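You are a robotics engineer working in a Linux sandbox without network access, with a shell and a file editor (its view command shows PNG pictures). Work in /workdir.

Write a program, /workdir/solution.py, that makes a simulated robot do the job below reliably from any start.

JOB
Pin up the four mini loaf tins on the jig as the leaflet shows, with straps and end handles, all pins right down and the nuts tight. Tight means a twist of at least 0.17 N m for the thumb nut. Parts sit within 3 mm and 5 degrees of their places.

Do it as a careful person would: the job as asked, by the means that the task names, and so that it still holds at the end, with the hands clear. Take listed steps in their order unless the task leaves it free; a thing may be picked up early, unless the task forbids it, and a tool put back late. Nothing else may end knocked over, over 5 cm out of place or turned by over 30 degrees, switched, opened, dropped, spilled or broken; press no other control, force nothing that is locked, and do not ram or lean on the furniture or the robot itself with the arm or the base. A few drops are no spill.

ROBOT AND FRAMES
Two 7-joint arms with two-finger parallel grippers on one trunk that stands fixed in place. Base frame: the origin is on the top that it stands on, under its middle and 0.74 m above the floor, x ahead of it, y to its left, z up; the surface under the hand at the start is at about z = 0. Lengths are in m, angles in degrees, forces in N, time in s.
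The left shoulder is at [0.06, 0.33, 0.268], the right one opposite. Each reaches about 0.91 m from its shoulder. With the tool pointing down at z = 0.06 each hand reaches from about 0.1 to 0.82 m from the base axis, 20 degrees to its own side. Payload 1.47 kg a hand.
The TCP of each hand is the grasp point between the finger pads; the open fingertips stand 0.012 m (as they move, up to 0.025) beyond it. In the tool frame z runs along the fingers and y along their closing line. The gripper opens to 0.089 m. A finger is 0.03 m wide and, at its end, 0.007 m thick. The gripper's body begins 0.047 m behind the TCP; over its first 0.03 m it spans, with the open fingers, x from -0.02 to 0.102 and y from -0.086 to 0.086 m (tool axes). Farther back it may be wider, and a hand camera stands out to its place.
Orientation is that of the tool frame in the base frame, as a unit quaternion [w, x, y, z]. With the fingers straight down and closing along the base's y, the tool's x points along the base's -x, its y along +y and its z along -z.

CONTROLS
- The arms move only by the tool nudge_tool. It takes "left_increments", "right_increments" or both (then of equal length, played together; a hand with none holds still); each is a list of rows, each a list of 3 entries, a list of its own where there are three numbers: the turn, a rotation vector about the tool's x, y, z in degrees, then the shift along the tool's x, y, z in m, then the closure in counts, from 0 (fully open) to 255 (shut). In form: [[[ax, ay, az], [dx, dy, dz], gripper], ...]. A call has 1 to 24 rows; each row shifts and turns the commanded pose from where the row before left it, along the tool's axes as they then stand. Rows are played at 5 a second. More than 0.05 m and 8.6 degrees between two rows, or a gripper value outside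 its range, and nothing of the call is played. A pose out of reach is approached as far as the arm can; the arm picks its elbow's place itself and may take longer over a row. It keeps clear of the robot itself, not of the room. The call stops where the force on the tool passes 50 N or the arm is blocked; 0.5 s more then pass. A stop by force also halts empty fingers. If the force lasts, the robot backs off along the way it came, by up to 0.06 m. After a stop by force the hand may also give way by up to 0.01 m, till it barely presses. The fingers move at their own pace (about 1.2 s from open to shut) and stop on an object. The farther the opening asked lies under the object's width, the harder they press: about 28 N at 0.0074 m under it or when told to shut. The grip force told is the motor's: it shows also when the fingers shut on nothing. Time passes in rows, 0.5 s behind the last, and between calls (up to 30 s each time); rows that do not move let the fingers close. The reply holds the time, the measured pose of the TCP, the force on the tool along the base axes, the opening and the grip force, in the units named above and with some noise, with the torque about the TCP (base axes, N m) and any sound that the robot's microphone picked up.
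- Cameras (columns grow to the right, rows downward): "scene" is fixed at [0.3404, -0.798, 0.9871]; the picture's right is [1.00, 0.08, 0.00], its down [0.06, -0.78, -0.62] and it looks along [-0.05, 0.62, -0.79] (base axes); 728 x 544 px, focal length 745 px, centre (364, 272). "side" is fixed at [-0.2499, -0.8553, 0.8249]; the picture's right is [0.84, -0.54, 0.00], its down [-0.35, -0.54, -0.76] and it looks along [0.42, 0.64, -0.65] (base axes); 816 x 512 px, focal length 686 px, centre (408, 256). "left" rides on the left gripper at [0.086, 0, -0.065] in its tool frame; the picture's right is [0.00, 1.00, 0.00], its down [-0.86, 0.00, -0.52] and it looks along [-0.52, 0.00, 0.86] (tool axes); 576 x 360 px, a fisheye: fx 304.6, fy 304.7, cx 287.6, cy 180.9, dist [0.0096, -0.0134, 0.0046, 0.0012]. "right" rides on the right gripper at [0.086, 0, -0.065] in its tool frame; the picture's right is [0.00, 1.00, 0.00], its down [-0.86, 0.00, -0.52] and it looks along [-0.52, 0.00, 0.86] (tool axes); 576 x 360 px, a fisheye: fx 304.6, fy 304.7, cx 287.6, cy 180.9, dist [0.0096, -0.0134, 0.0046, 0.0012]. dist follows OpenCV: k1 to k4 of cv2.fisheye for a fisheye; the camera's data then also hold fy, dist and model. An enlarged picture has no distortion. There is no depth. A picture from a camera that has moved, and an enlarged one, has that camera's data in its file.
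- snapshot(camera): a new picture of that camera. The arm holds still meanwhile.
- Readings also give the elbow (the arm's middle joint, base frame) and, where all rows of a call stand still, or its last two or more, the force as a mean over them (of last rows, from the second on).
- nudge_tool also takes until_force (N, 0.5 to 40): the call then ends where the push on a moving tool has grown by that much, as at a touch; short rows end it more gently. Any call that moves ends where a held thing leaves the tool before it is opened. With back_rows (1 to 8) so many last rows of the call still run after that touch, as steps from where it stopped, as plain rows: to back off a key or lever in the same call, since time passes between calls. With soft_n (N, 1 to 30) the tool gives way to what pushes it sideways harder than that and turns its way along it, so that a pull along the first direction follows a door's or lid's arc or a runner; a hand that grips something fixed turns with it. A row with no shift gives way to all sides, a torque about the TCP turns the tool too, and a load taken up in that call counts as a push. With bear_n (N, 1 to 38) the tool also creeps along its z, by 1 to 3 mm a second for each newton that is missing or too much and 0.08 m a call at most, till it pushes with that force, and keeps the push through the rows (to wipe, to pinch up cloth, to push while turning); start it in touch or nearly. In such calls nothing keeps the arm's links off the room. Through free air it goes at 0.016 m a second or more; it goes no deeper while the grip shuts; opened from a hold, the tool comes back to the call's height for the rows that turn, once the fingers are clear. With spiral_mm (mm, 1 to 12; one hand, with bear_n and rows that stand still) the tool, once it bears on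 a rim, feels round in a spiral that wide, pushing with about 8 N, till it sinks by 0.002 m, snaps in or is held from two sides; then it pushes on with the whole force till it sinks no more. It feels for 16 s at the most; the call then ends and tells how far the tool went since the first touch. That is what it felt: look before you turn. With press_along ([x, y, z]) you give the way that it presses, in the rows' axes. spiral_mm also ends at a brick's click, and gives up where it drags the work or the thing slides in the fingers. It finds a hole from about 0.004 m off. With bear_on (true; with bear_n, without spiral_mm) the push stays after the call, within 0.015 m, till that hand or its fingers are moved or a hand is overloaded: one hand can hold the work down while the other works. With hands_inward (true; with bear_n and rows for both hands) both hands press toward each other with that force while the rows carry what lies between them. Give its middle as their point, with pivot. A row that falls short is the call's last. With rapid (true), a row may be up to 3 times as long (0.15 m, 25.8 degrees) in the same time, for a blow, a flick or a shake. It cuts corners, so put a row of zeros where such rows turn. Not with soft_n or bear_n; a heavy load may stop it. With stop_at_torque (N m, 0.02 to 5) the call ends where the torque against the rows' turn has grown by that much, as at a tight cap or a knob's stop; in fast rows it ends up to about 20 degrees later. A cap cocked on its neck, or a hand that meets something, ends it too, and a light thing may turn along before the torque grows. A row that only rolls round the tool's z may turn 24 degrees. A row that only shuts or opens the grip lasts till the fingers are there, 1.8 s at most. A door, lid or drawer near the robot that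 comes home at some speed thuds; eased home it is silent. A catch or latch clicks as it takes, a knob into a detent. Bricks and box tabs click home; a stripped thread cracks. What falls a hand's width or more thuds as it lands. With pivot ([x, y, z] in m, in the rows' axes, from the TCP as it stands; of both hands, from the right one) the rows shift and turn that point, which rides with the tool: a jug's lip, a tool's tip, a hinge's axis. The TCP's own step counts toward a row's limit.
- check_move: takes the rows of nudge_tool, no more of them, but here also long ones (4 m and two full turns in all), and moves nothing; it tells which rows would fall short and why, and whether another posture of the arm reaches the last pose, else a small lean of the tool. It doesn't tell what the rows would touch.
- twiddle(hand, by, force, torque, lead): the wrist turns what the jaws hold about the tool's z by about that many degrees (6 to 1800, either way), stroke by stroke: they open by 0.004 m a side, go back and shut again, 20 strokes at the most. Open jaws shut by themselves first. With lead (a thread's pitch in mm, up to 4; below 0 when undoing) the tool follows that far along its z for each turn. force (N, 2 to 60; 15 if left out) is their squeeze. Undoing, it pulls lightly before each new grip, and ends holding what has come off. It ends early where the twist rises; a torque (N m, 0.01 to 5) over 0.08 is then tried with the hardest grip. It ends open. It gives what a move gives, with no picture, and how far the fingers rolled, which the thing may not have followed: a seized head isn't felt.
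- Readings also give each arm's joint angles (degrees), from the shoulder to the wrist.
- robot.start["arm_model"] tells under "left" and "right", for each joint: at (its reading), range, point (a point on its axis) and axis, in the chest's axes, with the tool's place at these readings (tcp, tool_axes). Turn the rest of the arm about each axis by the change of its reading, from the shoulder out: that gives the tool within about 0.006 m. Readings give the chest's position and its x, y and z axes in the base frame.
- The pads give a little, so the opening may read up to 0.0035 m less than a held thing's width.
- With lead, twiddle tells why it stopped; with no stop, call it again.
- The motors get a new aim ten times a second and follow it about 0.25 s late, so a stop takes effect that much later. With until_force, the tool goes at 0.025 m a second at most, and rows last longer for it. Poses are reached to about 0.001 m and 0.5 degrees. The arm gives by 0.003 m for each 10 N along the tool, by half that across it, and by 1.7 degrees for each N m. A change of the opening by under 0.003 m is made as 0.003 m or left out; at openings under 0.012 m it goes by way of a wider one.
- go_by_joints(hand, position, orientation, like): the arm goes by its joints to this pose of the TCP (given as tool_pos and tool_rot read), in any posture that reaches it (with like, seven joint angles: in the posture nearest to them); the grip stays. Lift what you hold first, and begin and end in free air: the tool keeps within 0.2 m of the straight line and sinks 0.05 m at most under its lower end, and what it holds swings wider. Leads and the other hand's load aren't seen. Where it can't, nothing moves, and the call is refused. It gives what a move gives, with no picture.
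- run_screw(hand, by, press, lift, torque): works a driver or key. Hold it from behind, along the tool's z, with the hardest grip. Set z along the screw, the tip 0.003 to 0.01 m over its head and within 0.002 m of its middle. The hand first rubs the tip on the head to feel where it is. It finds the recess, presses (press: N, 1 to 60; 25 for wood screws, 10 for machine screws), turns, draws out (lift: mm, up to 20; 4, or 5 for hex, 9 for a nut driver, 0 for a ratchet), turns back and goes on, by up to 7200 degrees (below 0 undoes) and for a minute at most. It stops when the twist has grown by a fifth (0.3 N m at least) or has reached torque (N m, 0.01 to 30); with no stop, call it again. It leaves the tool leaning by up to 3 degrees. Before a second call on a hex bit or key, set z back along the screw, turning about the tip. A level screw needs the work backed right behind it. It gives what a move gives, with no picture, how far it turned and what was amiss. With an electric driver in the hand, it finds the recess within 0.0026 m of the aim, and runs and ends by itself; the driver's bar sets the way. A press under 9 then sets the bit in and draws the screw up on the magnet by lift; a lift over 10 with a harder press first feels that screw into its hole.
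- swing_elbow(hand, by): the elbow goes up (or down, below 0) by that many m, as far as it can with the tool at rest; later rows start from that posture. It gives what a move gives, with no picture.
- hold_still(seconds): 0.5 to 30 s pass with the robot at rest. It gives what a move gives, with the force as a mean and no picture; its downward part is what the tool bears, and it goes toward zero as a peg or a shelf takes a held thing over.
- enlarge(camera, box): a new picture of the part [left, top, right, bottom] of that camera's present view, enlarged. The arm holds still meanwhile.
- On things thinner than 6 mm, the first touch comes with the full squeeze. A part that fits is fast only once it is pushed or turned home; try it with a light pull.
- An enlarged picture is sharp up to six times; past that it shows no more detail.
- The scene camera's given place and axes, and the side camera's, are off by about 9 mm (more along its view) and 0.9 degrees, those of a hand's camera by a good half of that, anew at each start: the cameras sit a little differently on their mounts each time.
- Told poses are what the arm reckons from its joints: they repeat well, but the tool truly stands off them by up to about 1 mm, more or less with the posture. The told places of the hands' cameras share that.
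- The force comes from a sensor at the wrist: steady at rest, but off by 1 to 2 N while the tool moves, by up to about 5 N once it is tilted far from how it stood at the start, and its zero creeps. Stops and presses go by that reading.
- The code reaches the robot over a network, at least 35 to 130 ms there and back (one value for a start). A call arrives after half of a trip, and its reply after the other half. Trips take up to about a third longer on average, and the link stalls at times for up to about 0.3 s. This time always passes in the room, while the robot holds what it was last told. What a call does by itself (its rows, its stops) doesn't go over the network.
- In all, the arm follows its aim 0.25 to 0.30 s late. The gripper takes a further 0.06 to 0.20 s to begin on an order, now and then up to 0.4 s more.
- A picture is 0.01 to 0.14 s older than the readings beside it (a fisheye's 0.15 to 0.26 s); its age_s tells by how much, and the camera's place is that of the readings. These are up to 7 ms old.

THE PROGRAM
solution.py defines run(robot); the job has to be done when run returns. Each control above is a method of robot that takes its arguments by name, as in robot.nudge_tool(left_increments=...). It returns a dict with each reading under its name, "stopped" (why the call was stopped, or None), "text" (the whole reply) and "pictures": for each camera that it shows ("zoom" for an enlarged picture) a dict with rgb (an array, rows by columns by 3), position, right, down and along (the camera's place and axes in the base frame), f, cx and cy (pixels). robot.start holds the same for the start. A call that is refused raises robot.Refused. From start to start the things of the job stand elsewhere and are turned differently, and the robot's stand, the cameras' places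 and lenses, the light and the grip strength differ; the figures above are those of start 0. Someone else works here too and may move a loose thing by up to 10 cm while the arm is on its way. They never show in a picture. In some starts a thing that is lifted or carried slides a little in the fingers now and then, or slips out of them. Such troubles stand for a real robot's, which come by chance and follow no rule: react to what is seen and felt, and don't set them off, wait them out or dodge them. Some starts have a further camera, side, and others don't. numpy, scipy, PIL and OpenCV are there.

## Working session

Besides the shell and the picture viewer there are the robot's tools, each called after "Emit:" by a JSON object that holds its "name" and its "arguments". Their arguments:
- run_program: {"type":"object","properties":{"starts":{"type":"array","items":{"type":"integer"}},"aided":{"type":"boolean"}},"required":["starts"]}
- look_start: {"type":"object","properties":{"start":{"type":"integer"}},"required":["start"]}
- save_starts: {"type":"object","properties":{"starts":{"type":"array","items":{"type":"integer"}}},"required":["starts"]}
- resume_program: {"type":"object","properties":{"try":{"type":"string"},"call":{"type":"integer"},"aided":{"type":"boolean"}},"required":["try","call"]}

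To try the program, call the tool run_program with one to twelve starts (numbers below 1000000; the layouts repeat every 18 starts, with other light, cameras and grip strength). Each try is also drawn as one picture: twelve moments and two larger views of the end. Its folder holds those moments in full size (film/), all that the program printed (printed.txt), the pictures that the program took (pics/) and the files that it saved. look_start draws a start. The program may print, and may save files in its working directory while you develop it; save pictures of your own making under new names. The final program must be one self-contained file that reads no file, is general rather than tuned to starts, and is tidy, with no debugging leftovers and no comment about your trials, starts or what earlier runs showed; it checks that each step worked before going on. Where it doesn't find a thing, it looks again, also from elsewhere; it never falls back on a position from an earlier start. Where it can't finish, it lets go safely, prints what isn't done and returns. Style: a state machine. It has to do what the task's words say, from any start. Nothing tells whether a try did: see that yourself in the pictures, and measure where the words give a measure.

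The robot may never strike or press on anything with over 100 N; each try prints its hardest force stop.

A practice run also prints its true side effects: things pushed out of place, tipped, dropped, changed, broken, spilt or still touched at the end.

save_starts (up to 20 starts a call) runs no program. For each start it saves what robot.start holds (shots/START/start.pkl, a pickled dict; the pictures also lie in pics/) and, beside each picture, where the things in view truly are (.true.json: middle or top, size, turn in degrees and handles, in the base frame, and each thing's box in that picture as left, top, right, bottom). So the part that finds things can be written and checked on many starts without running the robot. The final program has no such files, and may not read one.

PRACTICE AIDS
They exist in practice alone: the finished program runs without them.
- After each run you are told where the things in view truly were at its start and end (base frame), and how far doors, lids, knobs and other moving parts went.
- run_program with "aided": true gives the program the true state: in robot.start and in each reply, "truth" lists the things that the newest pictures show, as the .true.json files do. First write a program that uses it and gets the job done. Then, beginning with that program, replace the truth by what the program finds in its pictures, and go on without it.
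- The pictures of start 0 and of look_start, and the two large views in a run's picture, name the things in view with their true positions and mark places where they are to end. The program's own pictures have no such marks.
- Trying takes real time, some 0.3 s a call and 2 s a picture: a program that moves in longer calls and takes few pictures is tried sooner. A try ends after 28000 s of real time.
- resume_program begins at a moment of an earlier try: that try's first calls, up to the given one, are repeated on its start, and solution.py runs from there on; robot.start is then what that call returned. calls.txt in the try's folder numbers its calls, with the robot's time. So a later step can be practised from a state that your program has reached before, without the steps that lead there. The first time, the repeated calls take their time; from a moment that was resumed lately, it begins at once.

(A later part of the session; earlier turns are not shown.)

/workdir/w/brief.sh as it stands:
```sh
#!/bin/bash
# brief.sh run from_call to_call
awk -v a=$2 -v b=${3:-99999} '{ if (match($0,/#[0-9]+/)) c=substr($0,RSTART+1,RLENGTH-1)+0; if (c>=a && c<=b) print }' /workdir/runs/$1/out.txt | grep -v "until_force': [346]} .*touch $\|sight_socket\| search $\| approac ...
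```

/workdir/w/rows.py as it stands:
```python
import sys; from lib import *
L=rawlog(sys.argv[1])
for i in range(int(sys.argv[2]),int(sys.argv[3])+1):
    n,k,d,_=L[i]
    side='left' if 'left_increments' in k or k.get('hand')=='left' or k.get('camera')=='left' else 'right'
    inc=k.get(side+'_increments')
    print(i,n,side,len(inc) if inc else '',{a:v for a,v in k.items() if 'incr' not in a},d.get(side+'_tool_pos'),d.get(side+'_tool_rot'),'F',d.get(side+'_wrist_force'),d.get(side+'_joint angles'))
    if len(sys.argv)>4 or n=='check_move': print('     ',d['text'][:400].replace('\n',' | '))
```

Emit:
{"name": "run_program", "arguments": {"starts": [108,113,126,127,128,130,133,137]}}

```text
start 108: the program ran to its end; ended at 1566 s after 631 calls; force stops 0; side effects: none; picture: runs/024_start108/film.png
truly, at the start (base frame, m): mini loaf tin middle [0.055, 0.139, 0.021], turned -73.0 degrees; mini loaf tin middle [0.237, 0.362, 0.021], turned 168.0 degrees; mini loaf tin middle [0.317, 0.203, 0.021], turned -100.0 degrees; mini loaf tin middle [0.407, 0.342, 0.021], turned 24.0 degrees; flat strap middle [0.418, -0.05, 0.015], turned -90.0 degrees; flat strap middle [0.466, -0.05, 0.015], turned -90.0 degrees; tack pin middle [0.195, -0.305, 0.025], turned -90.0 degrees; tack pin middle [0.195, -0.35, 0.025], turned -90.0 degrees; tack pin middle [0.238, -0.305, 0.025], turned -90.0 degrees; tack pin middle [0.238, -0.35, 0.025], turned -90.0 degrees; tack pin middle [0.281, -0.305, 0.025], turned -90.0 degrees; tack pin middle [0.281, -0.35, 0.025], turned -90.0 degrees; tack pin middle [0.324, -0.305, 0.025], turned -90.0 degrees; tack pin middle [0.324, -0.35, 0.025], turned -90.0 degrees; end handle middle [0.418, -0.294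, 0.009], turned -114.0 degrees; end handle middle [0.493, -0.36, 0.009], turned -90.0 degrees
truly, at the end (base frame, m): mini loaf tin middle [0.3, 0.067, 0.039], turned -90.0 degrees; mini loaf tin middle [0.3, -0.089, 0.039], turned 90.0 degrees; mini loaf tin middle [0.3, -0.167, 0.039], turned -90.0 degrees; mini loaf tin middle [0.3, -0.011, 0.039], turned -90.0 degrees; flat strap middle [0.268, -0.05, 0.061], turned -90.0 degrees; flat strap middle [0.332, -0.05, 0.061], turned -90.0 degrees; tack pin middle [0.332, -0.011, 0.062], turned -45.0 degrees; tack pin middle [0.268, 0.067, 0.062], turned 0.0 degrees; tack pin middle [0.268, -0.167, 0.062], turned -90.0 degrees; tack pin middle [0.332, 0.067, 0.062], turned 13.0 degrees; tack pin middle [0.332, -0.167, 0.062], turned -90.0 degrees; tack pin middle [0.332, -0.089, 0.062], turned -90.0 degrees; tack pin middle [0.268, -0.089, 0.062], turned -90.0 degrees; tack pin middle [0.268, -0.011, 0.062], turned -90.0 degrees; end handle middle [0.3, -0.229, 0.071], turned -89.0 degrees; end handle middle [0.3, 0.129, 0.071], turned 90.0 degrees
 403.8 #273 recover !!!!!!!! the left arm did not get there (stopped in row 16 (left hand): the held thing left the tool; the commanded pose is now the measured one)
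 521.7 #356 recover !!!!!!!! the fingers met something on the way to the pin
 565.6 #390 recover !!!!!!!! the pin had to be gripped afresh
 643.8 #435 recover !!!!!!!! the right arm did not get there (stopped in row 4 (right hand): the held thing left the tool; the commanded pose is now the measured one)
1356.1 #590 recover !!!!!!!! the right arm did not get there (stopped in row 10 (right hand): the held thing left the tool; the commanded pose is now the measured one)
END t 1565.5

start 113: the program ran to its end; ended at 1399 s after 510 calls; force stops 0; side effects: none; picture: runs/024_start113/film.png
truly, at the start (base frame, m): mini loaf tin middle [0.185, 0.274, 0.021], turned 122.0 degrees; mini loaf tin middle [0.248, 0.408, 0.021], turned -111.0 degrees; mini loaf tin middle [0.337, 0.303, 0.021], turned -86.0 degrees; mini loaf tin middle [0.458, 0.476, 0.021], turned 62.0 degrees; flat strap middle [0.418, 0.05, 0.015], turned -90.0 degrees; flat strap middle [0.466, 0.05, 0.015], turned -90.0 degrees; tack pin middle [0.195, -0.205, 0.025], turned -90.0 degrees; tack pin middle [0.195, -0.25, 0.025], turned -90.0 degrees; tack pin middle [0.238, -0.205, 0.025], turned -90.0 degrees; tack pin middle [0.238, -0.25, 0.025], turned -90.0 degrees; tack pin middle [0.281, -0.205, 0.025], turned -90.0 degrees; tack pin middle [0.281, -0.25, 0.025], turned -90.0 degrees; tack pin middle [0.324, -0.205, 0.025], turned -90.0 degrees; tack pin middle [0.324, -0.25, 0.025], turned -90.0 degrees; end handle middle [0.478, -0.179, 0.009], turned -82.0 degrees; end handle middle [0.454, -0.315, 0.009], turned -106.0 degrees
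truly, at the end (base frame, m): mini loaf tin middle [0.301, 0.011, 0.039], turned 90.0 degrees; mini loaf tin middle [0.301, 0.166, 0.039], turned -90.0 degrees; mini loaf tin middle [0.3, -0.067, 0.039], turned -90.0 degrees; mini loaf tin middle [0.301, 0.089, 0.039], turned 90.0 degrees; flat strap middle [0.268, 0.049, 0.061], turned -90.0 degrees; flat strap middle [0.333, 0.049, 0.061], turned -90.0 degrees; tack pin middle [0.332, 0.01, 0.062], turned -45.0 degrees; tack pin middle [0.332, 0.167, 0.062], turned -45.0 degrees; tack pin middle [0.268, 0.011, 0.062], turned -90.0 degrees; tack pin middle [0.268, 0.167, 0.062], turned -45.0 degrees; tack pin middle [0.268, -0.067, 0.062], turned -92.0 degrees; tack pin middle [0.268, 0.089, 0.062], turned -90.0 degrees; tack pin middle [0.332, -0.067, 0.062], turned -90.0 degrees; tack pin middle [0.332, 0.088, 0.062], turned -45.0 degrees; end handle middle [0.3, -0.13, 0.071], turned -90.0 degrees; end handle middle [0.301, 0.229, 0.071], turned 90.0 degrees
END t 1398.5

start 126: the program ran to its end; ended at 1417 s after 526 calls; force stops 0; side effects: none; picture: runs/024_start126/film.png
truly, at the start (base frame, m): mini loaf tin middle [0.055, 0.139, 0.021], turned -73.0 degrees; mini loaf tin middle [0.237, 0.362, 0.021], turned 168.0 degrees; mini loaf tin middle [0.317, 0.203, 0.021], turned -100.0 degrees; mini loaf tin middle [0.407, 0.342, 0.021], turned 24.0 degrees; flat strap middle [0.418, -0.05, 0.015], turned -90.0 degrees; flat strap middle [0.466, -0.05, 0.015], turned -90.0 degrees; tack pin middle [0.195, -0.305, 0.025], turned -90.0 degrees; tack pin middle [0.195, -0.35, 0.025], turned -90.0 degrees; tack pin middle [0.238, -0.305, 0.025], turned -90.0 degrees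; tack pin middle [0.238, -0.35, 0.025], turned -90.0 degrees; tack pin middle [0.281, -0.305, 0.025], turned -90.0 degrees; tack pin middle [0.281, -0.35, 0.025], turned -90.0 degrees; tack pin middle [0.324, -0.305, 0.025], turned -90.0 degrees; tack pin middle [0.324, -0.35, 0.025], turned -90.0 degrees; end handle middle [0.418, -0.294, 0.009], turned -114.0 degrees; end handle middle [0.493, -0.36, 0.009], turned -90.0 degrees
truly, at the end (base frame, m): mini loaf tin middle [0.3, 0.067, 0.039], turned -90.0 degrees; mini loaf tin middle [0.3, -0.089, 0.039], turned 90.0 degrees; mini loaf tin middle [0.3, -0.167, 0.039], turned -90.0 degrees; mini loaf tin middle [0.3, -0.011, 0.039], turned -90.0 degrees; flat strap middle [0.268, -0.051, 0.061], turned -90.0 degrees; flat strap middle [0.332, -0.05, 0.061], turned -90.0 degrees; tack pin middle [0.268, 0.067, 0.062], turned -45.0 degrees; tack pin middle [0.332, 0.067, 0.062], turned -45.0 degrees; tack pin middle [0.268, -0.167, 0.062], turned -90.0 degrees; tack pin middle [0.268, -0.011, 0.062], turned -90.0 degrees; tack pin middle [0.332, -0.167, 0.062], turned -90.0 degrees; tack pin middle [0.332, -0.089, 0.062], turned -90.0 degrees; tack pin middle [0.268, -0.089, 0.062], turned -90.0 degrees; tack pin middle [0.332, -0.011, 0.062], turned -90.0 degrees; end handle middle [0.3, -0.228, 0.071], turned -90.0 degrees; end handle middle [0.299, 0.129, 0.071], turned 91.0 degrees
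END t 1417.0

start 127: the program ran to its end; ended at 1004 s after 780 calls; force stops 0; side effects: none; picture: runs/024_start127/film.png
truly, at the start (base frame, m): mini loaf tin middle [0.094, 0.236, 0.021], turned 98.0 degrees; mini loaf tin middle [0.25, 0.453, 0.021], turned 32.0 degrees; mini loaf tin middle [0.381, 0.308, 0.021], turned -80.0 degrees; mini loaf tin middle [0.459, 0.402, 0.021], turned -82.0 degrees; flat strap middle [0.418, 0.05, 0.015], turned -90.0 degrees; flat strap middle [0.466, 0.05, 0.015], turned -90.0 degrees; tack pin middle [0.195, -0.205, 0.025], turned -90.0 degrees; tack pin middle [0.195, -0.25, 0.025], turned -90.0 degrees; tack pin middle [0.238, -0.205, 0.025], turned -90.0 degrees; tack pin middle [0.238, -0.25, 0.025], turned -90.0 degrees; tack pin middle [0.281, -0.205, 0.025], turned -90.0 degrees; tack pin middle [0.281, -0.25, 0.025], turned -90.0 degrees; tack pin middle [0.324, -0.205, 0.025], turned -90.0 degrees; tack pin middle [0.324, -0.25, 0.025], turned -90.0 degrees; end handle middle [0.478, -0.229, 0.009], turned -82.0 degrees; end handle middle [0.415, -0.327, 0.009], turned -101.0 degrees
truly, at the end (base frame, m): mini loaf tin middle [0.3, 0.167, 0.039], turned 91.0 degrees; mini loaf tin middle [0.3, 0.089, 0.039], turned -90.0 degrees; mini loaf tin middle [0.3, -0.067, 0.039], turned -90.0 degrees; mini loaf tin middle [0.3, 0.011, 0.039], turned -90.0 degrees; flat strap middle [0.332, 0.05, 0.061], turned -90.0 degrees; flat strap middle [0.268, 0.049, 0.061], turned -90.0 degrees; tack pin middle [0.332, 0.011, 0.063], turned -45.0 degrees; tack pin middle [0.268, 0.167, 0.063], turned -45.0 degrees; tack pin middle [0.268, 0.011, 0.063], turned -90.0 degrees; tack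 pin middle [0.409, 0.109, 0.007], turned -165.0 degrees; tack pin middle [0.268, -0.067, 0.063], turned -90.0 degrees; tack pin middle [0.268, 0.089, 0.063], turned -91.0 degrees; tack pin middle [0.332, -0.067, 0.063], turned -91.0 degrees; tack pin middle [0.332, 0.089, 0.063], turned -45.0 degrees; end handle middle [0.48, -0.259, 0.009], turned -78.0 degrees; end handle middle [0.415, -0.327, 0.009], turned -101.0 degrees
 440.1 #316 recover !!!!!!!! the strap lay where it could not be gripped
 466.5 #336 recover !!!!!!!! the right arm did not get there (stopped in row 6 (right hand): the held thing left the tool; the commanded pose is now the measured one)
 494.2 #357 recover !!!!!!!! the strap lay where it could not be gripped
 516.6 #372 recover !!!!!!!! the fingers did not close on the strap
 747.9 #533 recover !!!!!!!! the left arm did not get there (stopped in row 22 (left hand): the held thing left the tool; the commanded pose is now the measured one)
 995.2 #778 give_up !!!!!!!! no pin was found that can be taken
Stopped because no pin was found that can be taken. Not done: 1 x pin, 2 x end handle, 4 x thumb nut
END t 1004.0

start 128: the program ran to its end; ended at 1382 s after 523 calls; force stops 0; side effects: none; picture: runs/024_start128/film.png
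truly, at the start (base frame, m): mini loaf tin middle [0.138, 0.209, 0.021], turned 155.0 degrees; mini loaf tin middle [0.24, 0.46, 0.021], turned 104.0 degrees; mini loaf tin middle [0.403, 0.305, 0.021], turned -114.0 degrees; mini loaf tin middle [0.414, 0.451, 0.021], turned -95.0 degrees; flat strap middle [0.418, 0.05, 0.015], turned -90.0 degrees; flat strap middle [0.466, 0.05, 0.015], turned -90.0 degrees; tack pin middle [0.195, -0.205, 0.025], turned -90.0 degrees; tack pin middle [0.195, -0.25, 0.025], turned -90.0 degrees; tack pin middle [0.238, -0.205, 0.025], turned -90.0 degrees; tack pin middle [0.238, -0.25, 0.025], turned -90.0 degrees; tack pin middle [0.281, -0.205, 0.025], turned -90.0 degrees; tack pin middle [0.281, -0.25, 0.025], turned -90.0 degrees; tack pin middle [0.324, -0.205, 0.025], turned -90.0 degrees; tack pin middle [0.324, -0.25, 0.025], turned -90.0 degrees; end handle middle [0.43, -0.183, 0.009], turned -105.0 degrees; end handle middle [0.487, -0.288, 0.009], turned -102.0 degrees
truly, at the end (base frame, m): mini loaf tin middle [0.3, 0.089, 0.039], turned 90.0 degrees; mini loaf tin middle [0.301, 0.166, 0.039], turned 90.0 degrees; mini loaf tin middle [0.3, -0.067, 0.039], turned -90.0 degrees; mini loaf tin middle [0.3, 0.011, 0.039], turned -90.0 degrees; flat strap middle [0.268, 0.049, 0.061], turned -90.0 degrees; flat strap middle [0.333, 0.05, 0.061], turned -90.0 degrees; tack pin middle [0.332, 0.01, 0.062], turned -45.0 degrees; tack pin middle [0.332, 0.167, 0.062], turned -45.0 degrees; tack pin middle [0.268, 0.01, 0.062], turned -74.0 degrees; tack pin middle [0.268, 0.167, 0.062], turned -45.0 degrees; tack pin middle [0.268, -0.067, 0.062], turned -14.0 degrees; tack pin middle [0.268, 0.089, 0.062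], turned 94.0 degrees; tack pin middle [0.332, -0.068, 0.062], turned -105.0 degrees; tack pin middle [0.332, 0.089, 0.062], turned -50.0 degrees; end handle middle [0.3, -0.129, 0.071], turned -89.0 degrees; end handle middle [0.3, 0.229, 0.071], turned 91.0 degrees
 193.4 #120 recover !!!!!!!! the fingers did not close on the tin
END t 1381.7

start 130: the program ran to its end; ended at 1384 s after 503 calls; force stops 0; side effects: none; picture: runs/024_start130/film.png
truly, at the start (base frame, m): mini loaf tin middle [0.166, 0.509, 0.021], turned -8.0 degrees; mini loaf tin middle [0.141, 0.693, 0.021], turned 137.0 degrees; mini loaf tin middle [0.369, 0.503, 0.021], turned -104.0 degrees; mini loaf tin middle [0.293, 0.666, 0.021], turned -82.0 degrees; flat strap middle [0.418, 0.25, 0.015], turned -90.0 degrees; flat strap middle [0.466, 0.25, 0.015], turned -90.0 degrees; tack pin middle [0.195, -0.005, 0.025], turned -90.0 degrees; tack pin middle [0.195, -0.05, 0.025], turned -90.0 degrees; tack pin middle [0.238, -0.005, 0.025], turned -90.0 degrees; tack pin middle [0.238, -0.05, 0.025], turned -90.0 degrees; tack pin middle [0.281, -0.005, 0.025], turned -90.0 degrees; tack pin middle [0.281, -0.05, 0.025], turned -90.0 degrees; tack pin middle [0.324, -0.005, 0.025], turned -90.0 degrees; tack pin middle [0.324, -0.05, 0.025], turned -90.0 degrees; end handle middle [0.447, -0.018, 0.009], turned -96.0 degrees; end handle middle [0.473, -0.094, 0.009], turned -74.0 degrees
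truly, at the end (base frame, m): mini loaf tin middle [0.3, 0.21, 0.039], turned -90.0 degrees; mini loaf tin middle [0.3, 0.367, 0.039], turned 90.0 degrees; mini loaf tin middle [0.3, 0.133, 0.039], turned -90.0 degrees; mini loaf tin middle [0.3, 0.289, 0.039], turned -90.0 degrees; flat strap middle [0.268, 0.25, 0.061], turned -90.0 degrees; flat strap middle [0.333, 0.249, 0.061], turned -90.0 degrees; tack pin middle [0.332, 0.211, 0.062], turned -45.0 degrees; tack pin middle [0.332, 0.367, 0.062], turned 0.0 degrees; tack pin middle [0.268, 0.211, 0.062], turned -45.0 degrees; tack pin middle [0.268, 0.367, 0.062], turned 0.0 degrees; tack pin middle [0.268, 0.133, 0.062], turned -90.0 degrees; tack pin middle [0.268, 0.289, 0.062], turned -45.0 degrees; tack pin middle [0.332, 0.133, 0.062], turned -90.0 degrees; tack pin middle [0.332, 0.289, 0.062], turned -45.0 degrees; end handle middle [0.301, 0.428, 0.071], turned 90.0 degrees; end handle middle [0.3, 0.07, 0.071], turned -90.0 degrees
 482.4 #325 recover !!!!!!!! the fingers did not close on the end handle
END t 1383.6

start 133: the program ran to its end; ended at 1321 s after 482 calls; force stops 0; side effects: none; picture: runs/024_start133/film.png
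truly, at the start (base frame, m): mini loaf tin middle [0.132, 0.665, 0.021], turned 164.0 degrees; mini loaf tin middle [0.165, 0.842, 0.021], turned 109.0 degrees; mini loaf tin middle [0.348, 0.735, 0.021], turned -68.0 degrees; mini loaf tin middle [0.399, 0.869, 0.021], turned 99.0 degrees; flat strap middle [0.418, 0.45, 0.015], turned -90.0 degrees; flat strap middle [0.466, 0.45, 0.015], turned -90.0 degrees; tack pin middle [0.195, 0.195, 0.025], turned -90.0 degrees; tack pin middle [0.195, 0.15, 0.025], turned -90.0 degrees; tack pin middle [0.238, 0.195, 0.025], turned -90.0 degrees; tack pin middle [0.238, 0.15, 0.025], turned -90.0 degrees; tack pin middle [0.281, 0.195, 0.025], turned -90.0 degrees; tack pin middle [0.281, 0.15, 0.025], turned -90.0 degrees; tack pin middle [0.324, 0.195, 0.025], turned -90.0 degrees; tack pin middle [0.324, 0.15, 0.025], turned -90.0 degrees; end handle middle [0.43, 0.164, 0.009], turned -95.0 degrees; end handle middle [0.47, 0.073, 0.009], turned -68.0 degrees
truly, at the end (base frame, m): mini loaf tin middle [0.3, 0.333, 0.039], turned 90.0 degrees; mini loaf tin middle [0.301, 0.49, 0.039], turned 90.0 degrees; mini loaf tin middle [0.301, 0.411, 0.039], turned -90.0 degrees; mini loaf tin middle [0.3, 0.567, 0.039], turned 90.0 degrees; flat strap middle [0.268, 0.45, 0.061], turned -90.0 degrees; flat strap middle [0.333, 0.45, 0.061], turned -90.0 degrees; tack pin middle [0.268, 0.567, 0.062], turned 0.0 degrees; tack pin middle [0.332, 0.567, 0.062], turned 0.0 degrees; tack pin middle [0.268, 0.333, 0.062], turned -45.0 degrees; tack pin middle [0.268, 0.489, 0.062], turned 0.0 degrees; tack pin middle [0.268, 0.411, 0.062], turned -45.0 degrees; tack pin middle [0.332, 0.489, 0.062], turned 0.0 degrees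; tack pin middle [0.332, 0.333, 0.062], turned -45.0 degrees; tack pin middle [0.332, 0.411, 0.062], turned -45.0 degrees; end handle middle [0.299, 0.271, 0.071], turned -89.0 degrees; end handle middle [0.299, 0.629, 0.071], turned 90.0 degrees
END t 1320.6

start 137: the program ran to its end; ended at 1526 s after 603 calls; force stops 0; side effects: none; picture: runs/024_start137/film.png
truly, at the start (base frame, m): mini loaf tin middle [0.098, 0.213, 0.021], turned 77.0 degrees; mini loaf tin middle [0.223, 0.396, 0.021], turned -107.0 degrees; mini loaf tin middle [0.458, 0.328, 0.021], turned -111.0 degrees; mini loaf tin middle [0.425, 0.484, 0.021], turned -141.0 degrees; flat strap middle [0.416, 0.053, 0.015], turned -91.0 degrees; flat strap middle [0.466, 0.05, 0.015], turned -90.0 degrees; tack pin middle [0.195, -0.205, 0.025], turned -90.0 degrees; tack pin middle [0.195, -0.25, 0.025], turned -90.0 degrees; tack pin middle [0.238, -0.205, 0.025], turned -90.0 degrees; tack pin middle [0.238, -0.25, 0.025], turned -90.0 degrees; tack pin middle [0.281, -0.205, 0.025], turned -90.0 degrees; tack pin middle [0.281, -0.25, 0.025], turned -90.0 degrees; tack pin middle [0.324, -0.205, 0.025], turned -90.0 degrees; tack pin middle [0.324, -0.25, 0.025], turned -90.0 degrees; end handle middle [0.432, -0.227, 0.009], turned -80.0 degrees; end handle middle [0.436, -0.327, 0.009], turned -65.0 degrees
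truly, at the end (base frame, m): mini loaf tin middle [0.3, 0.167, 0.039], turned 90.0 degrees; mini loaf tin middle [0.301, 0.089, 0.039], turned -90.0 degrees; mini loaf tin middle [0.301, -0.067, 0.039], turned -89.0 degrees; mini loaf tin middle [0.301, 0.011, 0.039], turned 90.0 degrees; flat strap middle [0.268, 0.049, 0.061], turned -90.0 degrees; flat strap middle [0.333, 0.05, 0.061], turned -90.0 degrees; tack pin middle [0.332, 0.011, 0.062], turned -36.0 degrees; tack pin middle [0.268, 0.167, 0.062], turned -45.0 degrees; tack pin middle [0.268, 0.011, 0.062], turned -90.0 degrees; tack pin middle [0.268, 0.089, 0.062], turned -45.0 degrees; tack pin middle [0.268, -0.067, 0.062], turned -90.0 degrees; tack pin middle [0.332, 0.167, 0.062], turned 123.0 degrees; tack pin middle [0.332, -0.067, 0.062], turned -90.0 degrees; tack pin middle [0.332, 0.089, 0.062], turned -45.0 degrees; end handle middle [0.299, -0.129, 0.071], turned -89.0 degrees; end handle middle [0.3, 0.229, 0.071], turned 90.0 degrees
 407.2 #267 recover !!!!!!!! the left arm did not get there (stopped in row 22 (left hand): the held thing left the tool; the commanded pose is now the measured one)
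 418.4 #276 recover !!!!!!!! the pin was not felt in its place
 530.7 #365 recover !!!!!!!! the pin was no longer where it had been seen
 572.8 #402 recover !!!!!!!! the pin had to be gripped afresh
END t 1525.5
```

```bash
cd /workdir; W=190 w/brief.sh 024_start127 525 780; grep '!!!!' runs/024_start127/out.txt | cut -c1-160
```

```text
      #527 look 0.91 d [-0.8  0.   0. ]  
 738.5 #528 grasp left part (-0.062 -0.301 z25 l0 y90) facing 270 lean 0 cost 1.70 -> seat -45 -0 
 742.8 #531 carry w 0.0134 f 27.9
      (1 no way)
      route [(0.117, -0.3, 0.053), (0.117, -0.24, 0.089), (0.117, 0.117, 0.089), (0.117, 0.117, 0.07), (-0.032, 0.117, 0.07), (-0.032, 0.117, 0.07)]
      #533 nudge_tool {} [0.4174, 0.166, 0.1302] F [0.5, 0.3, 0.1] w 0.0 row 22 (left): the held thing left the tool ['heard:thud']
 747.9 #533 recover !!!!!!!!  row 22 (left hand): the held thing left the tool
      #542 spot (0.105 0.073 z-3 l85 y-75)
      #542 to_seat 29 errands [('l', 2.1), ('l', 2.1), ('l', 2.3)]
      (1 no way)
      #546 look 0.89 d [-1.2 -0.8 -0. ] (-0.105 -0.301 z25 l0 y90) 
 762.0 #547 grasp left part (-0.105 -0.301 z25 l0 y90) facing 270 lean -0 cost 2.09 -> seat -45 -0 
 767.5 #550 carry w 0.0134 f 28.3
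      (1 no way)
      route [(0.117, -0.3, 0.053), (0.117, -0.24, 0.089), (0.117, 0.117, 0.089), (0.117, 0.117, 0.07), (-0.032, 0.117, 0.07), (-0.032, 0.117, 0.07)]
      #554 in_grip 0.82 d [ 1.2  0.1 -0.7] [-0.1 -0.1  0. ] 
 782.0 #558 check [0.2699, 0.1644, 0.0925]
      #563 touch_top -0.6
 789.4 #563 next_step ======== 13 pin [0.032 0.117]
      #563 to_seat 0 errands []
      (15 no way)
      #574 to_lay_by 0 errands []
 789.4 #574 drag 
      #574 drags 192 errands []
      #579 spot (0.105 0.073 z-4 l85 y-75)
      #579 to_seat 0 errands []
      (15 no way)
      #593 to_lay_by 0 errands []
 800.5 #593 drag 
      #593 drags 192 errands []
      #597 spot (0.105 0.073 z-0 l90 y-75)
      #597 to_seat 0 errands []
      (15 no way)
      #610 to_lay_by 0 errands []
 807.5 #610 drag 
      #610 drags 192 errands []
      #619 spot 
      (16 no way)
      #634 spot 
      #638 spot 
      #641 spot 
      #647 spot 
      #653 spot 
      #656 spot 
      (8 no way)
      #674 spot 
      #679 spot (0.105 0.072 z-0 l90 y-74)
      #679 to_seat 0 errands []
      (14 no way)
      #692 to_lay_by 0 errands []
 898.5 #692 drag 
      #692 drags 288 errands []
      #696 spot (0.105 0.072 z-0 l90 y-74)
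      #696 to_seat 0 errands []
      (9 no way)
      #706 to_lay_by 0 errands []
 911.0 #707 drag 
      #707 drags 192 errands []
      (8 no way)
      #723 spot 
      (1 no way)
      #731 spot 
      #735 spot 
      (1 no way)
      #740 spot 
      (4 no way)
      #743 spot 
      (1 no way)
      #751 spot 
      #755 spot 
      #759 spot 
      (8 no way)
      #778 spot 
 995.2 #778 give_up !!!!!!!! no pin was found that can be taken
Stopped because no pin was found that can be taken. Not done: 1 x pin, 2 x end handle, 4 x thumb nut
 995.2 #778 retreat 
END t 1004.0
  95.2 #58 recover !!!!!!!! the left arm did not get there (stopped in row 5 (left hand): the held thing left the tool; the commanded pose is now the measured o
 135.2 #94 recover !!!!!!!! the left arm did not get there (stopped in row 6 (left hand): the held thing left the tool; the commanded pose is now the measured o
 219.3 #155 recover !!!!!!!! the tin was no longer where it had been seen
 321.2 #227 recover !!!!!!!! the right arm did not get there (stopped in row 3 (right hand): the held thing left the tool; the commanded pose is now the measure
 383.9 #274 recover !!!!!!!! the strap lay where it could not be gripped
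 440.1 #316 recover !!!!!!!! the strap lay where it could not be gripped
 466.5 #336 recover !!!!!!!! the right arm did not get there (stopped in row 6 (right hand): the held thing left the tool; the commanded pose is now the measure
 494.2 #357 recover !!!!!!!! the strap lay where it could not be gripped
 516.6 #372 recover !!!!!!!! the fingers did not close on the strap
 747.9 #533 recover !!!!!!!! the left arm did not get there (stopped in row 22 (left hand): the held thing left the tool; the commanded pose is now the measured
 995.2 #778 give_up !!!!!!!! no pin was found that can be taken
```

```bash
cd /workdir; W=210 w/brief.sh 024_start127 50 400 | grep -v "to_seat\|in_grip\| check "
```

```text
      #54 look 0.96 d [ 0.3 -2.3 -0. ]  
  89.3 #55 grasp left part (0.081 0.258 z-0 l0 y10) facing 10 lean 0 cost 1.66 -> seat -0 0 
      #58 nudge_tool {} [0.3819, 0.3071, 0.0962] F [-0.1, -0.1, 0.0] w 0.0224 row 5 (left): the held thing left the tool 
  95.2 #58 recover !!!!!!!!  row 5 (left hand): the held thing left the tool
      #84 spot (0.159 0.352 z-0 l0 y7) (0.080 0.253 z0 l0 y6) (-0.206 0.186 z0 l0 y8) (-0.049 0.403 z-0 l0 y-239) (0.090 0.129 z-3 l62 y0)
      #88 look 0.94 d [ 0.1  0.4 -0. ] (0.080 0.253 z-0 l0 y6) 
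 126.3 #89 grasp left part (0.080 0.253 z-0 l0 y6) facing 6 lean 0 cost 1.68 -> seat -0 0 
 133.4 #92 carry w 0.0499 f 27.3
      route [(0.146, 0.266, 0.078), (0.146, 0.206, 0.078), (0.146, -0.117, 0.078), (0.146, -0.117, 0.066), (0.0, -0.117, 0.066), (0.0, -0.117, 0.066)]
      #94 nudge_tool {} [0.4479, 0.2335, 0.1239] F [0.0, 0.0, 0.0] w 0.0227 row 6 (left): the held thing left the tool 
 135.2 #94 recover !!!!!!!!  row 6 (left hand): the held thing left the tool
      #117 spot (0.159 0.353 z-1 l0 y8) (0.150 0.261 z-0 l0 y-0) (0.090 -0.023 z14 l67 y-0)
      #121 look 0.93 d [-0.   0.3  0. ] (0.150 0.261 z-0 l0 y-0) 
 163.5 #122 grasp left part (0.150 0.261 z-0 l0 y-0) facing -0 lean -0 cost 1.78 -> seat -0 0 
 170.5 #125 carry w 0.0499 f 27.3
      route [(0.146, 0.266, 0.089), (0.146, 0.206, 0.089), (0.146, -0.117, 0.089), (0.146, -0.117, 0.066), (0.0, -0.117, 0.066), (0.0, -0.117, 0.066)]
      #134 look 0.97 d [-0.4 -0.2 -0. ]  
 185.1 #134 next_step ======== 1 tin [ 0.    -0.039]
      #138 look 0.97 d [-0.3  0.4  1.1] (0.159 0.353 z-0 l0 y8) 
 192.0 #139 grasp left part (0.159 0.353 z-0 l0 y8) facing 8 lean 0 cost 1.84 -> seat -0 0 
 198.9 #142 carry w 0.0496 f 27.1
      route [(0.146, 0.3, 0.089), (0.146, 0.24, 0.089), (0.146, -0.039, 0.089), (0.146, -0.039, 0.066), (0.0, -0.039, 0.066), (0.0, -0.039, 0.066)]
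      #151 look 0.97 d [-0.4  0.1 -0. ]  
 213.9 #151 next_step ======== 2 tin [0.    0.039]
      #155 look 0.07 d [ 6.1 -2.6 17.4] (-0.051 0.413 z-1 l20 y-232) 
 219.3 #155 recover !!!!!!!! the tin was no longer where it had been seen
      #164 spot (-0.207 0.185 z0 l0 y8) (-0.076 0.342 z-0 l0 y-240)
      #169 look 0.90 d [-0.3  0.5 -0. ] (-0.076 0.343 z-0 l0 y-240) 
 240.0 #170 grasp left part (-0.076 0.343 z-0 l0 y-240) facing 120 lean 30 cost 3.11 -> seat -0 30 
 247.2 #173 carry w 0.0509 f 27.0
      route [(0.146, 0.3, 0.089), (0.146, 0.24, 0.089), (0.146, 0.039, 0.089), (0.146, 0.039, 0.066), (-0.0, 0.039, 0.066), (-0.0, 0.039, 0.066)]
      #183 look 0.87 d [ 0.1 -0.1 -0. ]  
 264.8 #183 next_step ======== 3 tin [0.    0.117]
      (8 no way)
      #214 to_lay_by 1 errands []
 274.0 #214 drag 
      #214 drags 960 errands [('r', 2.1), ('r', 2.3), ('r', 2.5)]
      (2 no way)
      #223 look 0.94 d [ 0.5  0.5 -0. ] (-0.206 0.185 z-0 l0 y8) 
      #227 nudge_tool {} [0.1706, 0.1716, 0.0894] F [0.3, -0.7, -0.6] w 0.0038 row 3 (right): the held thing left the tool 
 321.2 #227 recover !!!!!!!!  row 3 (right hand): the held thing left the tool
      #235 spot (-0.164 0.118 z-0 l0 y6)
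      #239 look 0.98 d [-0.  -0.2 -0. ] (-0.164 0.118 z-0 l0 y6) 
 336.6 #240 grasp right part (-0.164 0.118 z-0 l0 y6) facing 6 lean 0 cost 0.73 -> seat -0 0 
 343.6 #243 carry w 0.0499 f 27.8
      route [(-0.146, 0.118, 0.089), (-0.146, 0.117, 0.089), (-0.146, 0.117, 0.066), (0.0, 0.117, 0.066), (0.0, 0.117, 0.066)]
      #252 look 0.97 d [-0.6  0.2 -0. ]  
 355.9 #252 next_step ======== 4 strap [-0.032  0.   ]
      #257 spot (0.166 0.001 z14 l0 y90) (0.119 0.002 z14 l0 y-270)
      (12 no way)
      #265 to_lay_by 0 errands []
 361.5 #265 drag 
      #265 drags 1920 errands [('l', 2.8), ('r', 2.8), ('l', 2.8)]
      #269 look 0.97 d [-0.1 -1.2 -0. ]  
 383.9 #274 recover !!!!!!!! the strap lay where it could not be gripped
      #285 spot (0.119 0.000 z15 l0 y-270) (0.166 -0.105 z-1 l6 y-269)
      #290 look 0.92 d [ 0.1 -1.  -0.9] (0.166 -0.106 z-1 l4 y-270) 
      #292 look 0.92 d [0. 0. 0.] (0.166 -0.106 z-1 l4 y-270) 
 406.3 #293 grasp right part (0.166 -0.106 z-1 l4 y-270) facing 90 lean 4 cost 2.45 -> seat 90 0 
 411.9 #296 carry w 0.0198 f 27.7
      route [(0.117, -0.106, 0.03), (0.117, -0.046, 0.089), (0.117, -0.0, 0.089), (0.117, -0.0, 0.089), (-0.032, -0.0, 0.089), (-0.032, -0.0, 0.089)]
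      #305 look 0.67 d [ 0.6 -0.2 -0. ]  
 423.3 #305 next_step ======== 5 strap [0.032 0.   ]
      (6 no way)
      #308 to_lay_by 0 errands []
 424.8 #308 drag 
      #308 drags 960 errands [('r', 3.0), ('l', 3.0), ('l', 3.0)]
      #312 look 0.92 d [-1.   0.2 -1.9] (0.118 0.000 z12 l5 y-270) 
 440.1 #316 recover !!!!!!!! the strap lay where it could not be gripped
      #326 spot (0.121 -0.051 z15 l0 y88)
      #330 look 0.89 d [-0.2 -0.2 -2.2] (0.121 -0.051 z12 l2 y88) 
 459.1 #331 grasp right part (0.121 -0.051 z12 l2 y88) facing 268 lean -2 cost 4.13 -> seat 270 0 
 464.7 #334 carry w 0.0198 f 28.0
      route [(0.117, -0.051, 0.03), (0.117, -0.0, 0.03), (0.117, -0.0, 0.089), (0.032, -0.0, 0.089), (0.032, -0.0, 0.089)]
      #336 nudge_tool {} [0.3968, -0.0272, 0.1114] F [0.9, -0.4, -0.3] w 0.0 row 6 (right): the held thing left the tool 
 466.5 #336 recover !!!!!!!!  row 6 (right hand): the held thing left the tool
      #345 spot (0.116 -0.004 z15 l0 y90)
      (6 no way)
      #349 to_lay_by 0 errands []
 477.0 #349 drag 
      #349 drags 960 errands [('l', 2.9), ('l', 2.9), ('r', 2.9)]
      #353 look 0.93 d [-0.3 -0.7 -2.6] (0.116 -0.004 z12 l1 y90) 
 494.2 #357 recover !!!!!!!! the strap lay where it could not be gripped
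      #365 spot (0.118 -0.031 z15 l0 y89)
      #369 look 0.95 d [-0.1 -0.3 -1.5] (0.118 -0.031 z14 l0 y89) 
 511.8 #370 grasp right part (0.118 -0.031 z14 l0 y89) facing 269 lean 0 cost 3.99 -> seat 270 0 
      #371 nudge_tool {'until_force': 5} [0.4194, -0.0598, 0.0392] F [0.3, -0.7, 1.1] w 0.0282 row 12 (right): touch 
 516.6 #372 recover !!!!!!!! the fingers did not close on the strap
      #380 spot (0.138 -0.029 z15 l0 y90)
      #384 look 0.94 d [-0.3  0.  -0.9] (0.137 -0.028 z14 l0 y90) 
 535.7 #385 grasp right part (0.137 -0.028 z14 l0 y90) facing 90 lean 0 cost 3.92 -> seat 90 0 
      #386 nudge_tool {'until_force': 5} [0.4402, -0.0564, 0.0393] F [0.1, -0.4, 1.2] w 0.0282 row 13 (right): touch 
 541.5 #388 carry w 0.0198 f 28.0
      route [(0.117, -0.029, 0.03), (0.117, -0.0, 0.03), (0.117, -0.0, 0.089), (0.032, -0.0, 0.089), (0.032, 0.0, 0.089)]
      #397 look 0.67 d [ 0.2  0.9 -0. ]  
 551.8 #397 next_step ======== 6 pin [-0.032 -0.117]
```

View /workdir/runs/024_start127/film.png

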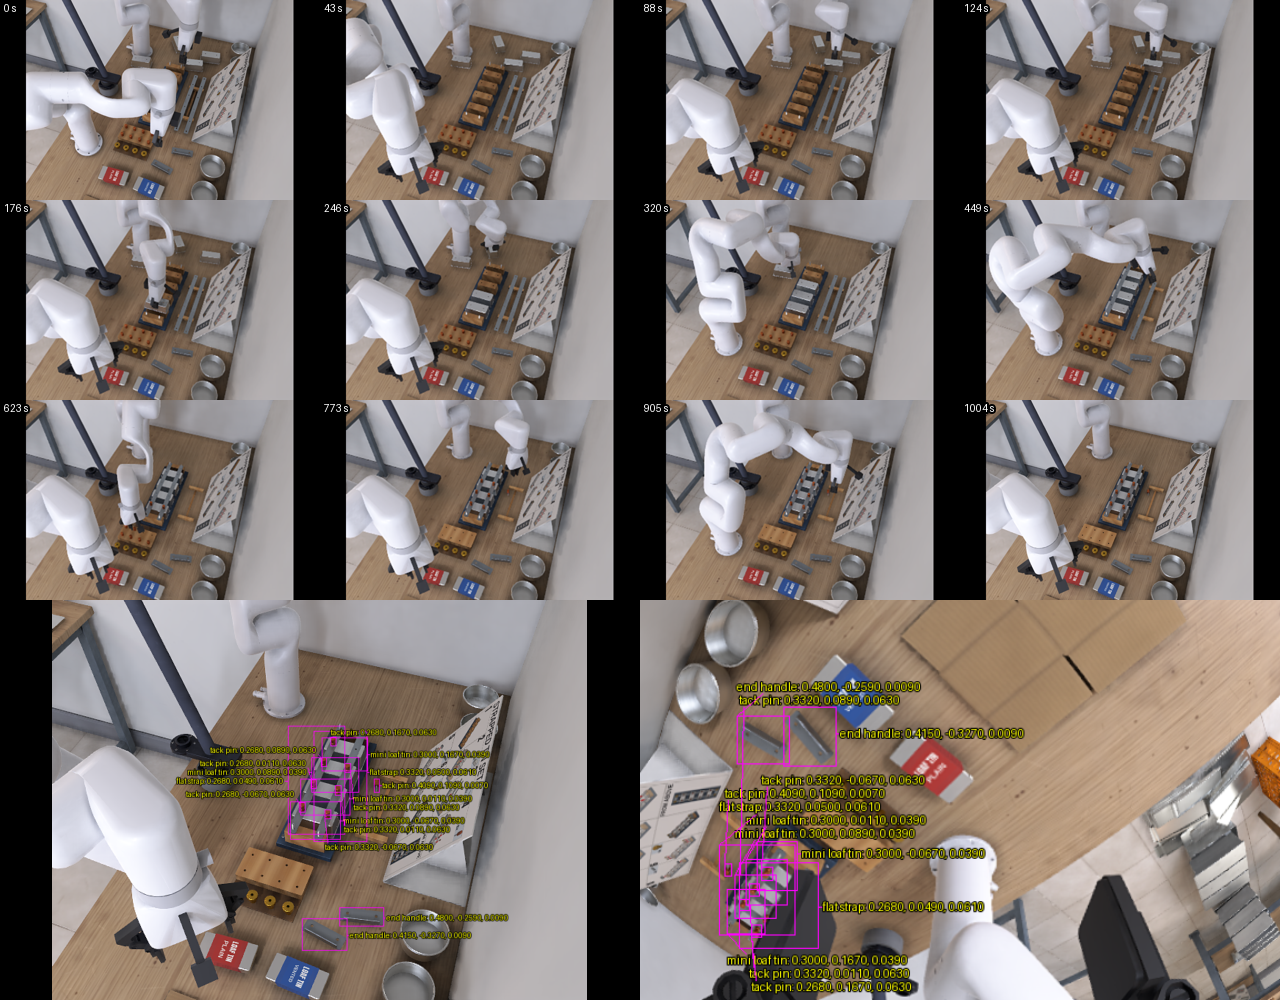

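```bash
cd /workdir; W=200 w/brief.sh 024_start128 112 135; python3 w/rows.py 024_start128 117 121 1| cut -c1-420;  W=200 w/brief.sh 024_start130 316 340; python3 w/rows.py 024_start130 323 326 1| cut -c1-420
```

```text
      #117 look 0.87 d [-0.2 -2.3 -0. ]  
 189.5 #118 grasp left part (-0.059 0.411 z-0 l0 y14) facing 194 lean 0 cost 2.76 -> seat -0 0 
 193.4 #120 recover !!!!!!!! the fingers did not close on the tin
      (2 no way)
      #128 spot (-0.054 0.320 z-0 l0 y10)
      #128 to_seat 41 errands [('l', 1.6), ('l', 2.6), ('l', 2.6)]
      (2 no way)
      #133 look 0.96 d [ 0.6 -0.6 -0. ] (-0.054 0.320 z-0 l0 y10) 
 211.1 #134 grasp left part (-0.054 0.320 z-0 l0 y10) facing 10 lean -15 cost 2.55 -> seat -0 -15 
117 enlarge left  {'camera': 'left', 'box': [169, 51, 401, 283]} None None F None None
      2.21 times; it has an f, cx and cy of its own
118 nudge_tool left 1 {} [0.2403, 0.4598, 0.0882] [0.002, -0.124, 0.992, -0.002] F [0.5, 0.1, -0.1] [-31.0, -40.3, -6.7, 175.8, -5.8, 44.4, 162.3]
      t: 189.5 | left_tool_pos: [0.2403, 0.4598, 0.0882] | left_tool_rot: [0.002, -0.124, 0.992, -0.002] | left_wrist_force: [0.5, 0.1, -0.1] | left_moment: [-0.03, 0.07, 0.01] | left_width: 0.0629 | left_grip_force: 0.0 | left_joint angles: [-31.0, -40.3, -6.7, 175.8, -5.8, 44.4, 162.3] | left_elbow: [-0.0717, 0.2579, 0.5249] | right_tool_pos: [0.3097, -0.5694, 0.4203] | right_tool_rot: [0.002, 0.924, -0.382, -0.001
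119 nudge_tool left 9 {'until_force': 5} [0.241, 0.4605, 0.0457] [0.0, -0.124, 0.992, 0.003] F [0.1, 0.0, -0.1] [-31.5, -27.8, -6.3, 178.1, -6.4, 29.7, 162.7]
      t: 191.9 | left_tool_pos: [0.241, 0.4605, 0.0457] | left_tool_rot: [0.0, -0.124, 0.992, 0.003] | left_wrist_force: [0.1, 0.0, -0.1] | left_moment: [0.0, 0.01, 0.01] | left_width: 0.0629 | left_grip_force: 0.0 | left_joint angles: [-31.5, -27.8, -6.3, 178.1, -6.4, 29.7, 162.7] | left_elbow: [-0.0199, 0.287, 0.5509] | right_tool_pos: [0.3096, -0.5694, 0.4203] | right_tool_rot: [0.002, 0.924, -0.383, -0.001] | rig
120 nudge_tool left 1 {} [0.2408, 0.4604, 0.0455] [0.0, -0.124, 0.992, 0.003] F [0.1, 0.1, 0.0] [-31.5, -27.8, -6.3, 178.1, -6.4, 29.6, 162.7]
      t: 193.4 | left_tool_pos: [0.2408, 0.4604, 0.0455] | left_tool_rot: [0.0, -0.124, 0.992, 0.003] | left_wrist_force: [0.1, 0.1, 0.0] | left_mean force: [0.13, 0.06, -0.08] | left_moment: [-0.01, 0.0, 0.01] | left_width: 0.0 | left_grip_force: 22.6 | left_joint angles: [-31.5, -27.8, -6.3, 178.1, -6.4, 29.6, 162.7] | left_elbow: [-0.0201, 0.2871, 0.5519] | right_tool_pos: [0.3097, -0.5694, 0.4203] | right_tool_ro
121 nudge_tool left 1 {} [0.2408, 0.4604, 0.0454] [0.0, -0.124, 0.992, 0.003] F [0.1, 0.0, -0.1] [-31.5, -27.8, -6.3, 178.1, -6.4, 29.6, 162.7]
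      t: 195.2 | left_tool_pos: [0.2408, 0.4604, 0.0454] | left_tool_rot: [0.0, -0.124, 0.992, 0.003] | left_wrist_force: [0.1, 0.0, -0.1] | left_mean force: [0.12, 0.06, -0.1] | left_moment: [0.0, 0.01, 0.01] | left_width: 0.0632 | left_grip_force: 0.1 | left_joint angles: [-31.5, -27.8, -6.3, 178.1, -6.4, 29.6, 162.7] | left_elbow: [-0.02, 0.288, 0.5522] | right_tool_pos: [0.3097, -0.5694, 0.4203] | right_tool_rot:
      #318 spot (0.174 -0.342 z-0 l0 y-164) (0.149 -0.266 z-0 l0 y-186)
      #318 to_seat 10 errands [('l', 0.7), ('l', 1.0), ('l', 1.4)]
      #322 look 0.96 d [-0.9  0.5 -0. ]  
 478.8 #323 grasp left part (0.148 -0.265 z-0 l0 y-186) facing -6 lean 0 cost 0.73 -> seat -0 0 
 482.4 #325 recover !!!!!!!! the fingers did not close on the end handle
      #334 spot (0.215 -0.270 z-0 l0 y-183) (0.173 -0.341 z-0 l0 y-164)
      #334 to_seat 10 errands [('l', 1.0), ('l', 1.3), ('l', 1.5)]
      #338 look 0.97 d [-0.1  0.  -0. ] (0.173 -0.341 z-0 l0 y-164) 
 498.7 #339 grasp left part (0.173 -0.341 z-0 l0 y-164) facing 16 lean 0 cost 1.01 -> seat -0 0 
323 nudge_tool left 1 {} [0.4464, -0.033, 0.0673] [-0.001, 0.999, -0.049, 0.0] F [-0.1, 0.4, 1.4] [32.6, 24.2, 11.3, 113.7, -7.0, 42.7, 42.5]
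      t: 478.8 | left_tool_pos: [0.4464, -0.033, 0.0673] | left_tool_rot: [-0.001, 0.999, -0.049, 0.0] | left_wrist_force: [-0.1, 0.4, 1.4] | left_moment: [-0.07, -0.02, 0.01] | left_width: 0.0168 | left_grip_force: 0.1 | left_joint angles: [32.6, 24.2, 11.3, 113.7, -7.0, 42.7, 42.5] | left_elbow: [0.1949, 0.2311, 0.5138] | right_tool_pos: [0.3096, -0.5699, 0.4192] | right_tool_rot: [0.0, 0.925, -0.381, -0.002] | rig
324 nudge_tool left 8 {'until_force': 5} [0.4461, -0.0327, 0.0301] [-0.002, 0.999, -0.049, 0.0] F [0.2, 0.4, 1.5] [33.2, 28.6, 10.5, 114.3, -8.3, 38.0, 43.4]
      t: 481.2 | left_tool_pos: [0.4461, -0.0327, 0.0301] | left_tool_rot: [-0.002, 0.999, -0.049, 0.0] | left_wrist_force: [0.2, 0.4, 1.5] | left_moment: [-0.06, 0.02, 0.0] | left_width: 0.0168 | left_grip_force: 0.0 | left_joint angles: [33.2, 28.6, 10.5, 114.3, -8.3, 38.0, 43.4] | left_elbow: [0.2101, 0.2199, 0.5009] | right_tool_pos: [0.3095, -0.57, 0.4192] | right_tool_rot: [0.0, 0.925, -0.381, -0.002] | right_w
325 nudge_tool left 1 {} [0.4462, -0.0329, 0.0314] [-0.002, 0.999, -0.049, 0.0] F [0.3, 0.3, 1.4] [33.2, 28.4, 10.5, 114.3, -8.3, 38.1, 43.4]
      t: 482.4 | left_tool_pos: [0.4462, -0.0329, 0.0314] | left_tool_rot: [-0.002, 0.999, -0.049, 0.0] | left_wrist_force: [0.3, 0.3, 1.4] | left_mean force: [0.23, 0.39, 1.43] | left_moment: [-0.04, 0.03, -0.01] | left_width: 0.0 | left_grip_force: 22.7 | left_joint angles: [33.2, 28.4, 10.5, 114.3, -8.3, 38.1, 43.4] | left_elbow: [0.21, 0.221, 0.501] | right_tool_pos: [0.3096, -0.57, 0.4192] | right_tool_rot: [0.0
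326 nudge_tool left 1 {} [0.4461, -0.0329, 0.0313] [-0.002, 0.999, -0.049, 0.0] F [0.2, 0.4, 1.5] [33.2, 28.5, 10.5, 114.3, -8.3, 38.1, 43.4]
      t: 483.7 | left_tool_pos: [0.4461, -0.0329, 0.0313] | left_tool_rot: [-0.002, 0.999, -0.049, 0.0] | left_wrist_force: [0.2, 0.4, 1.5] | left_mean force: [0.29, 0.36, 1.37] | left_moment: [-0.06, 0.03, -0.01] | left_width: 0.016 | left_grip_force: 0.1 | left_joint angles: [33.2, 28.5, 10.5, 114.3, -8.3, 38.1, 43.4] | left_elbow: [0.21, 0.221, 0.501] | right_tool_pos: [0.3096, -0.57, 0.4192] | right_tool_rot: [0.
```

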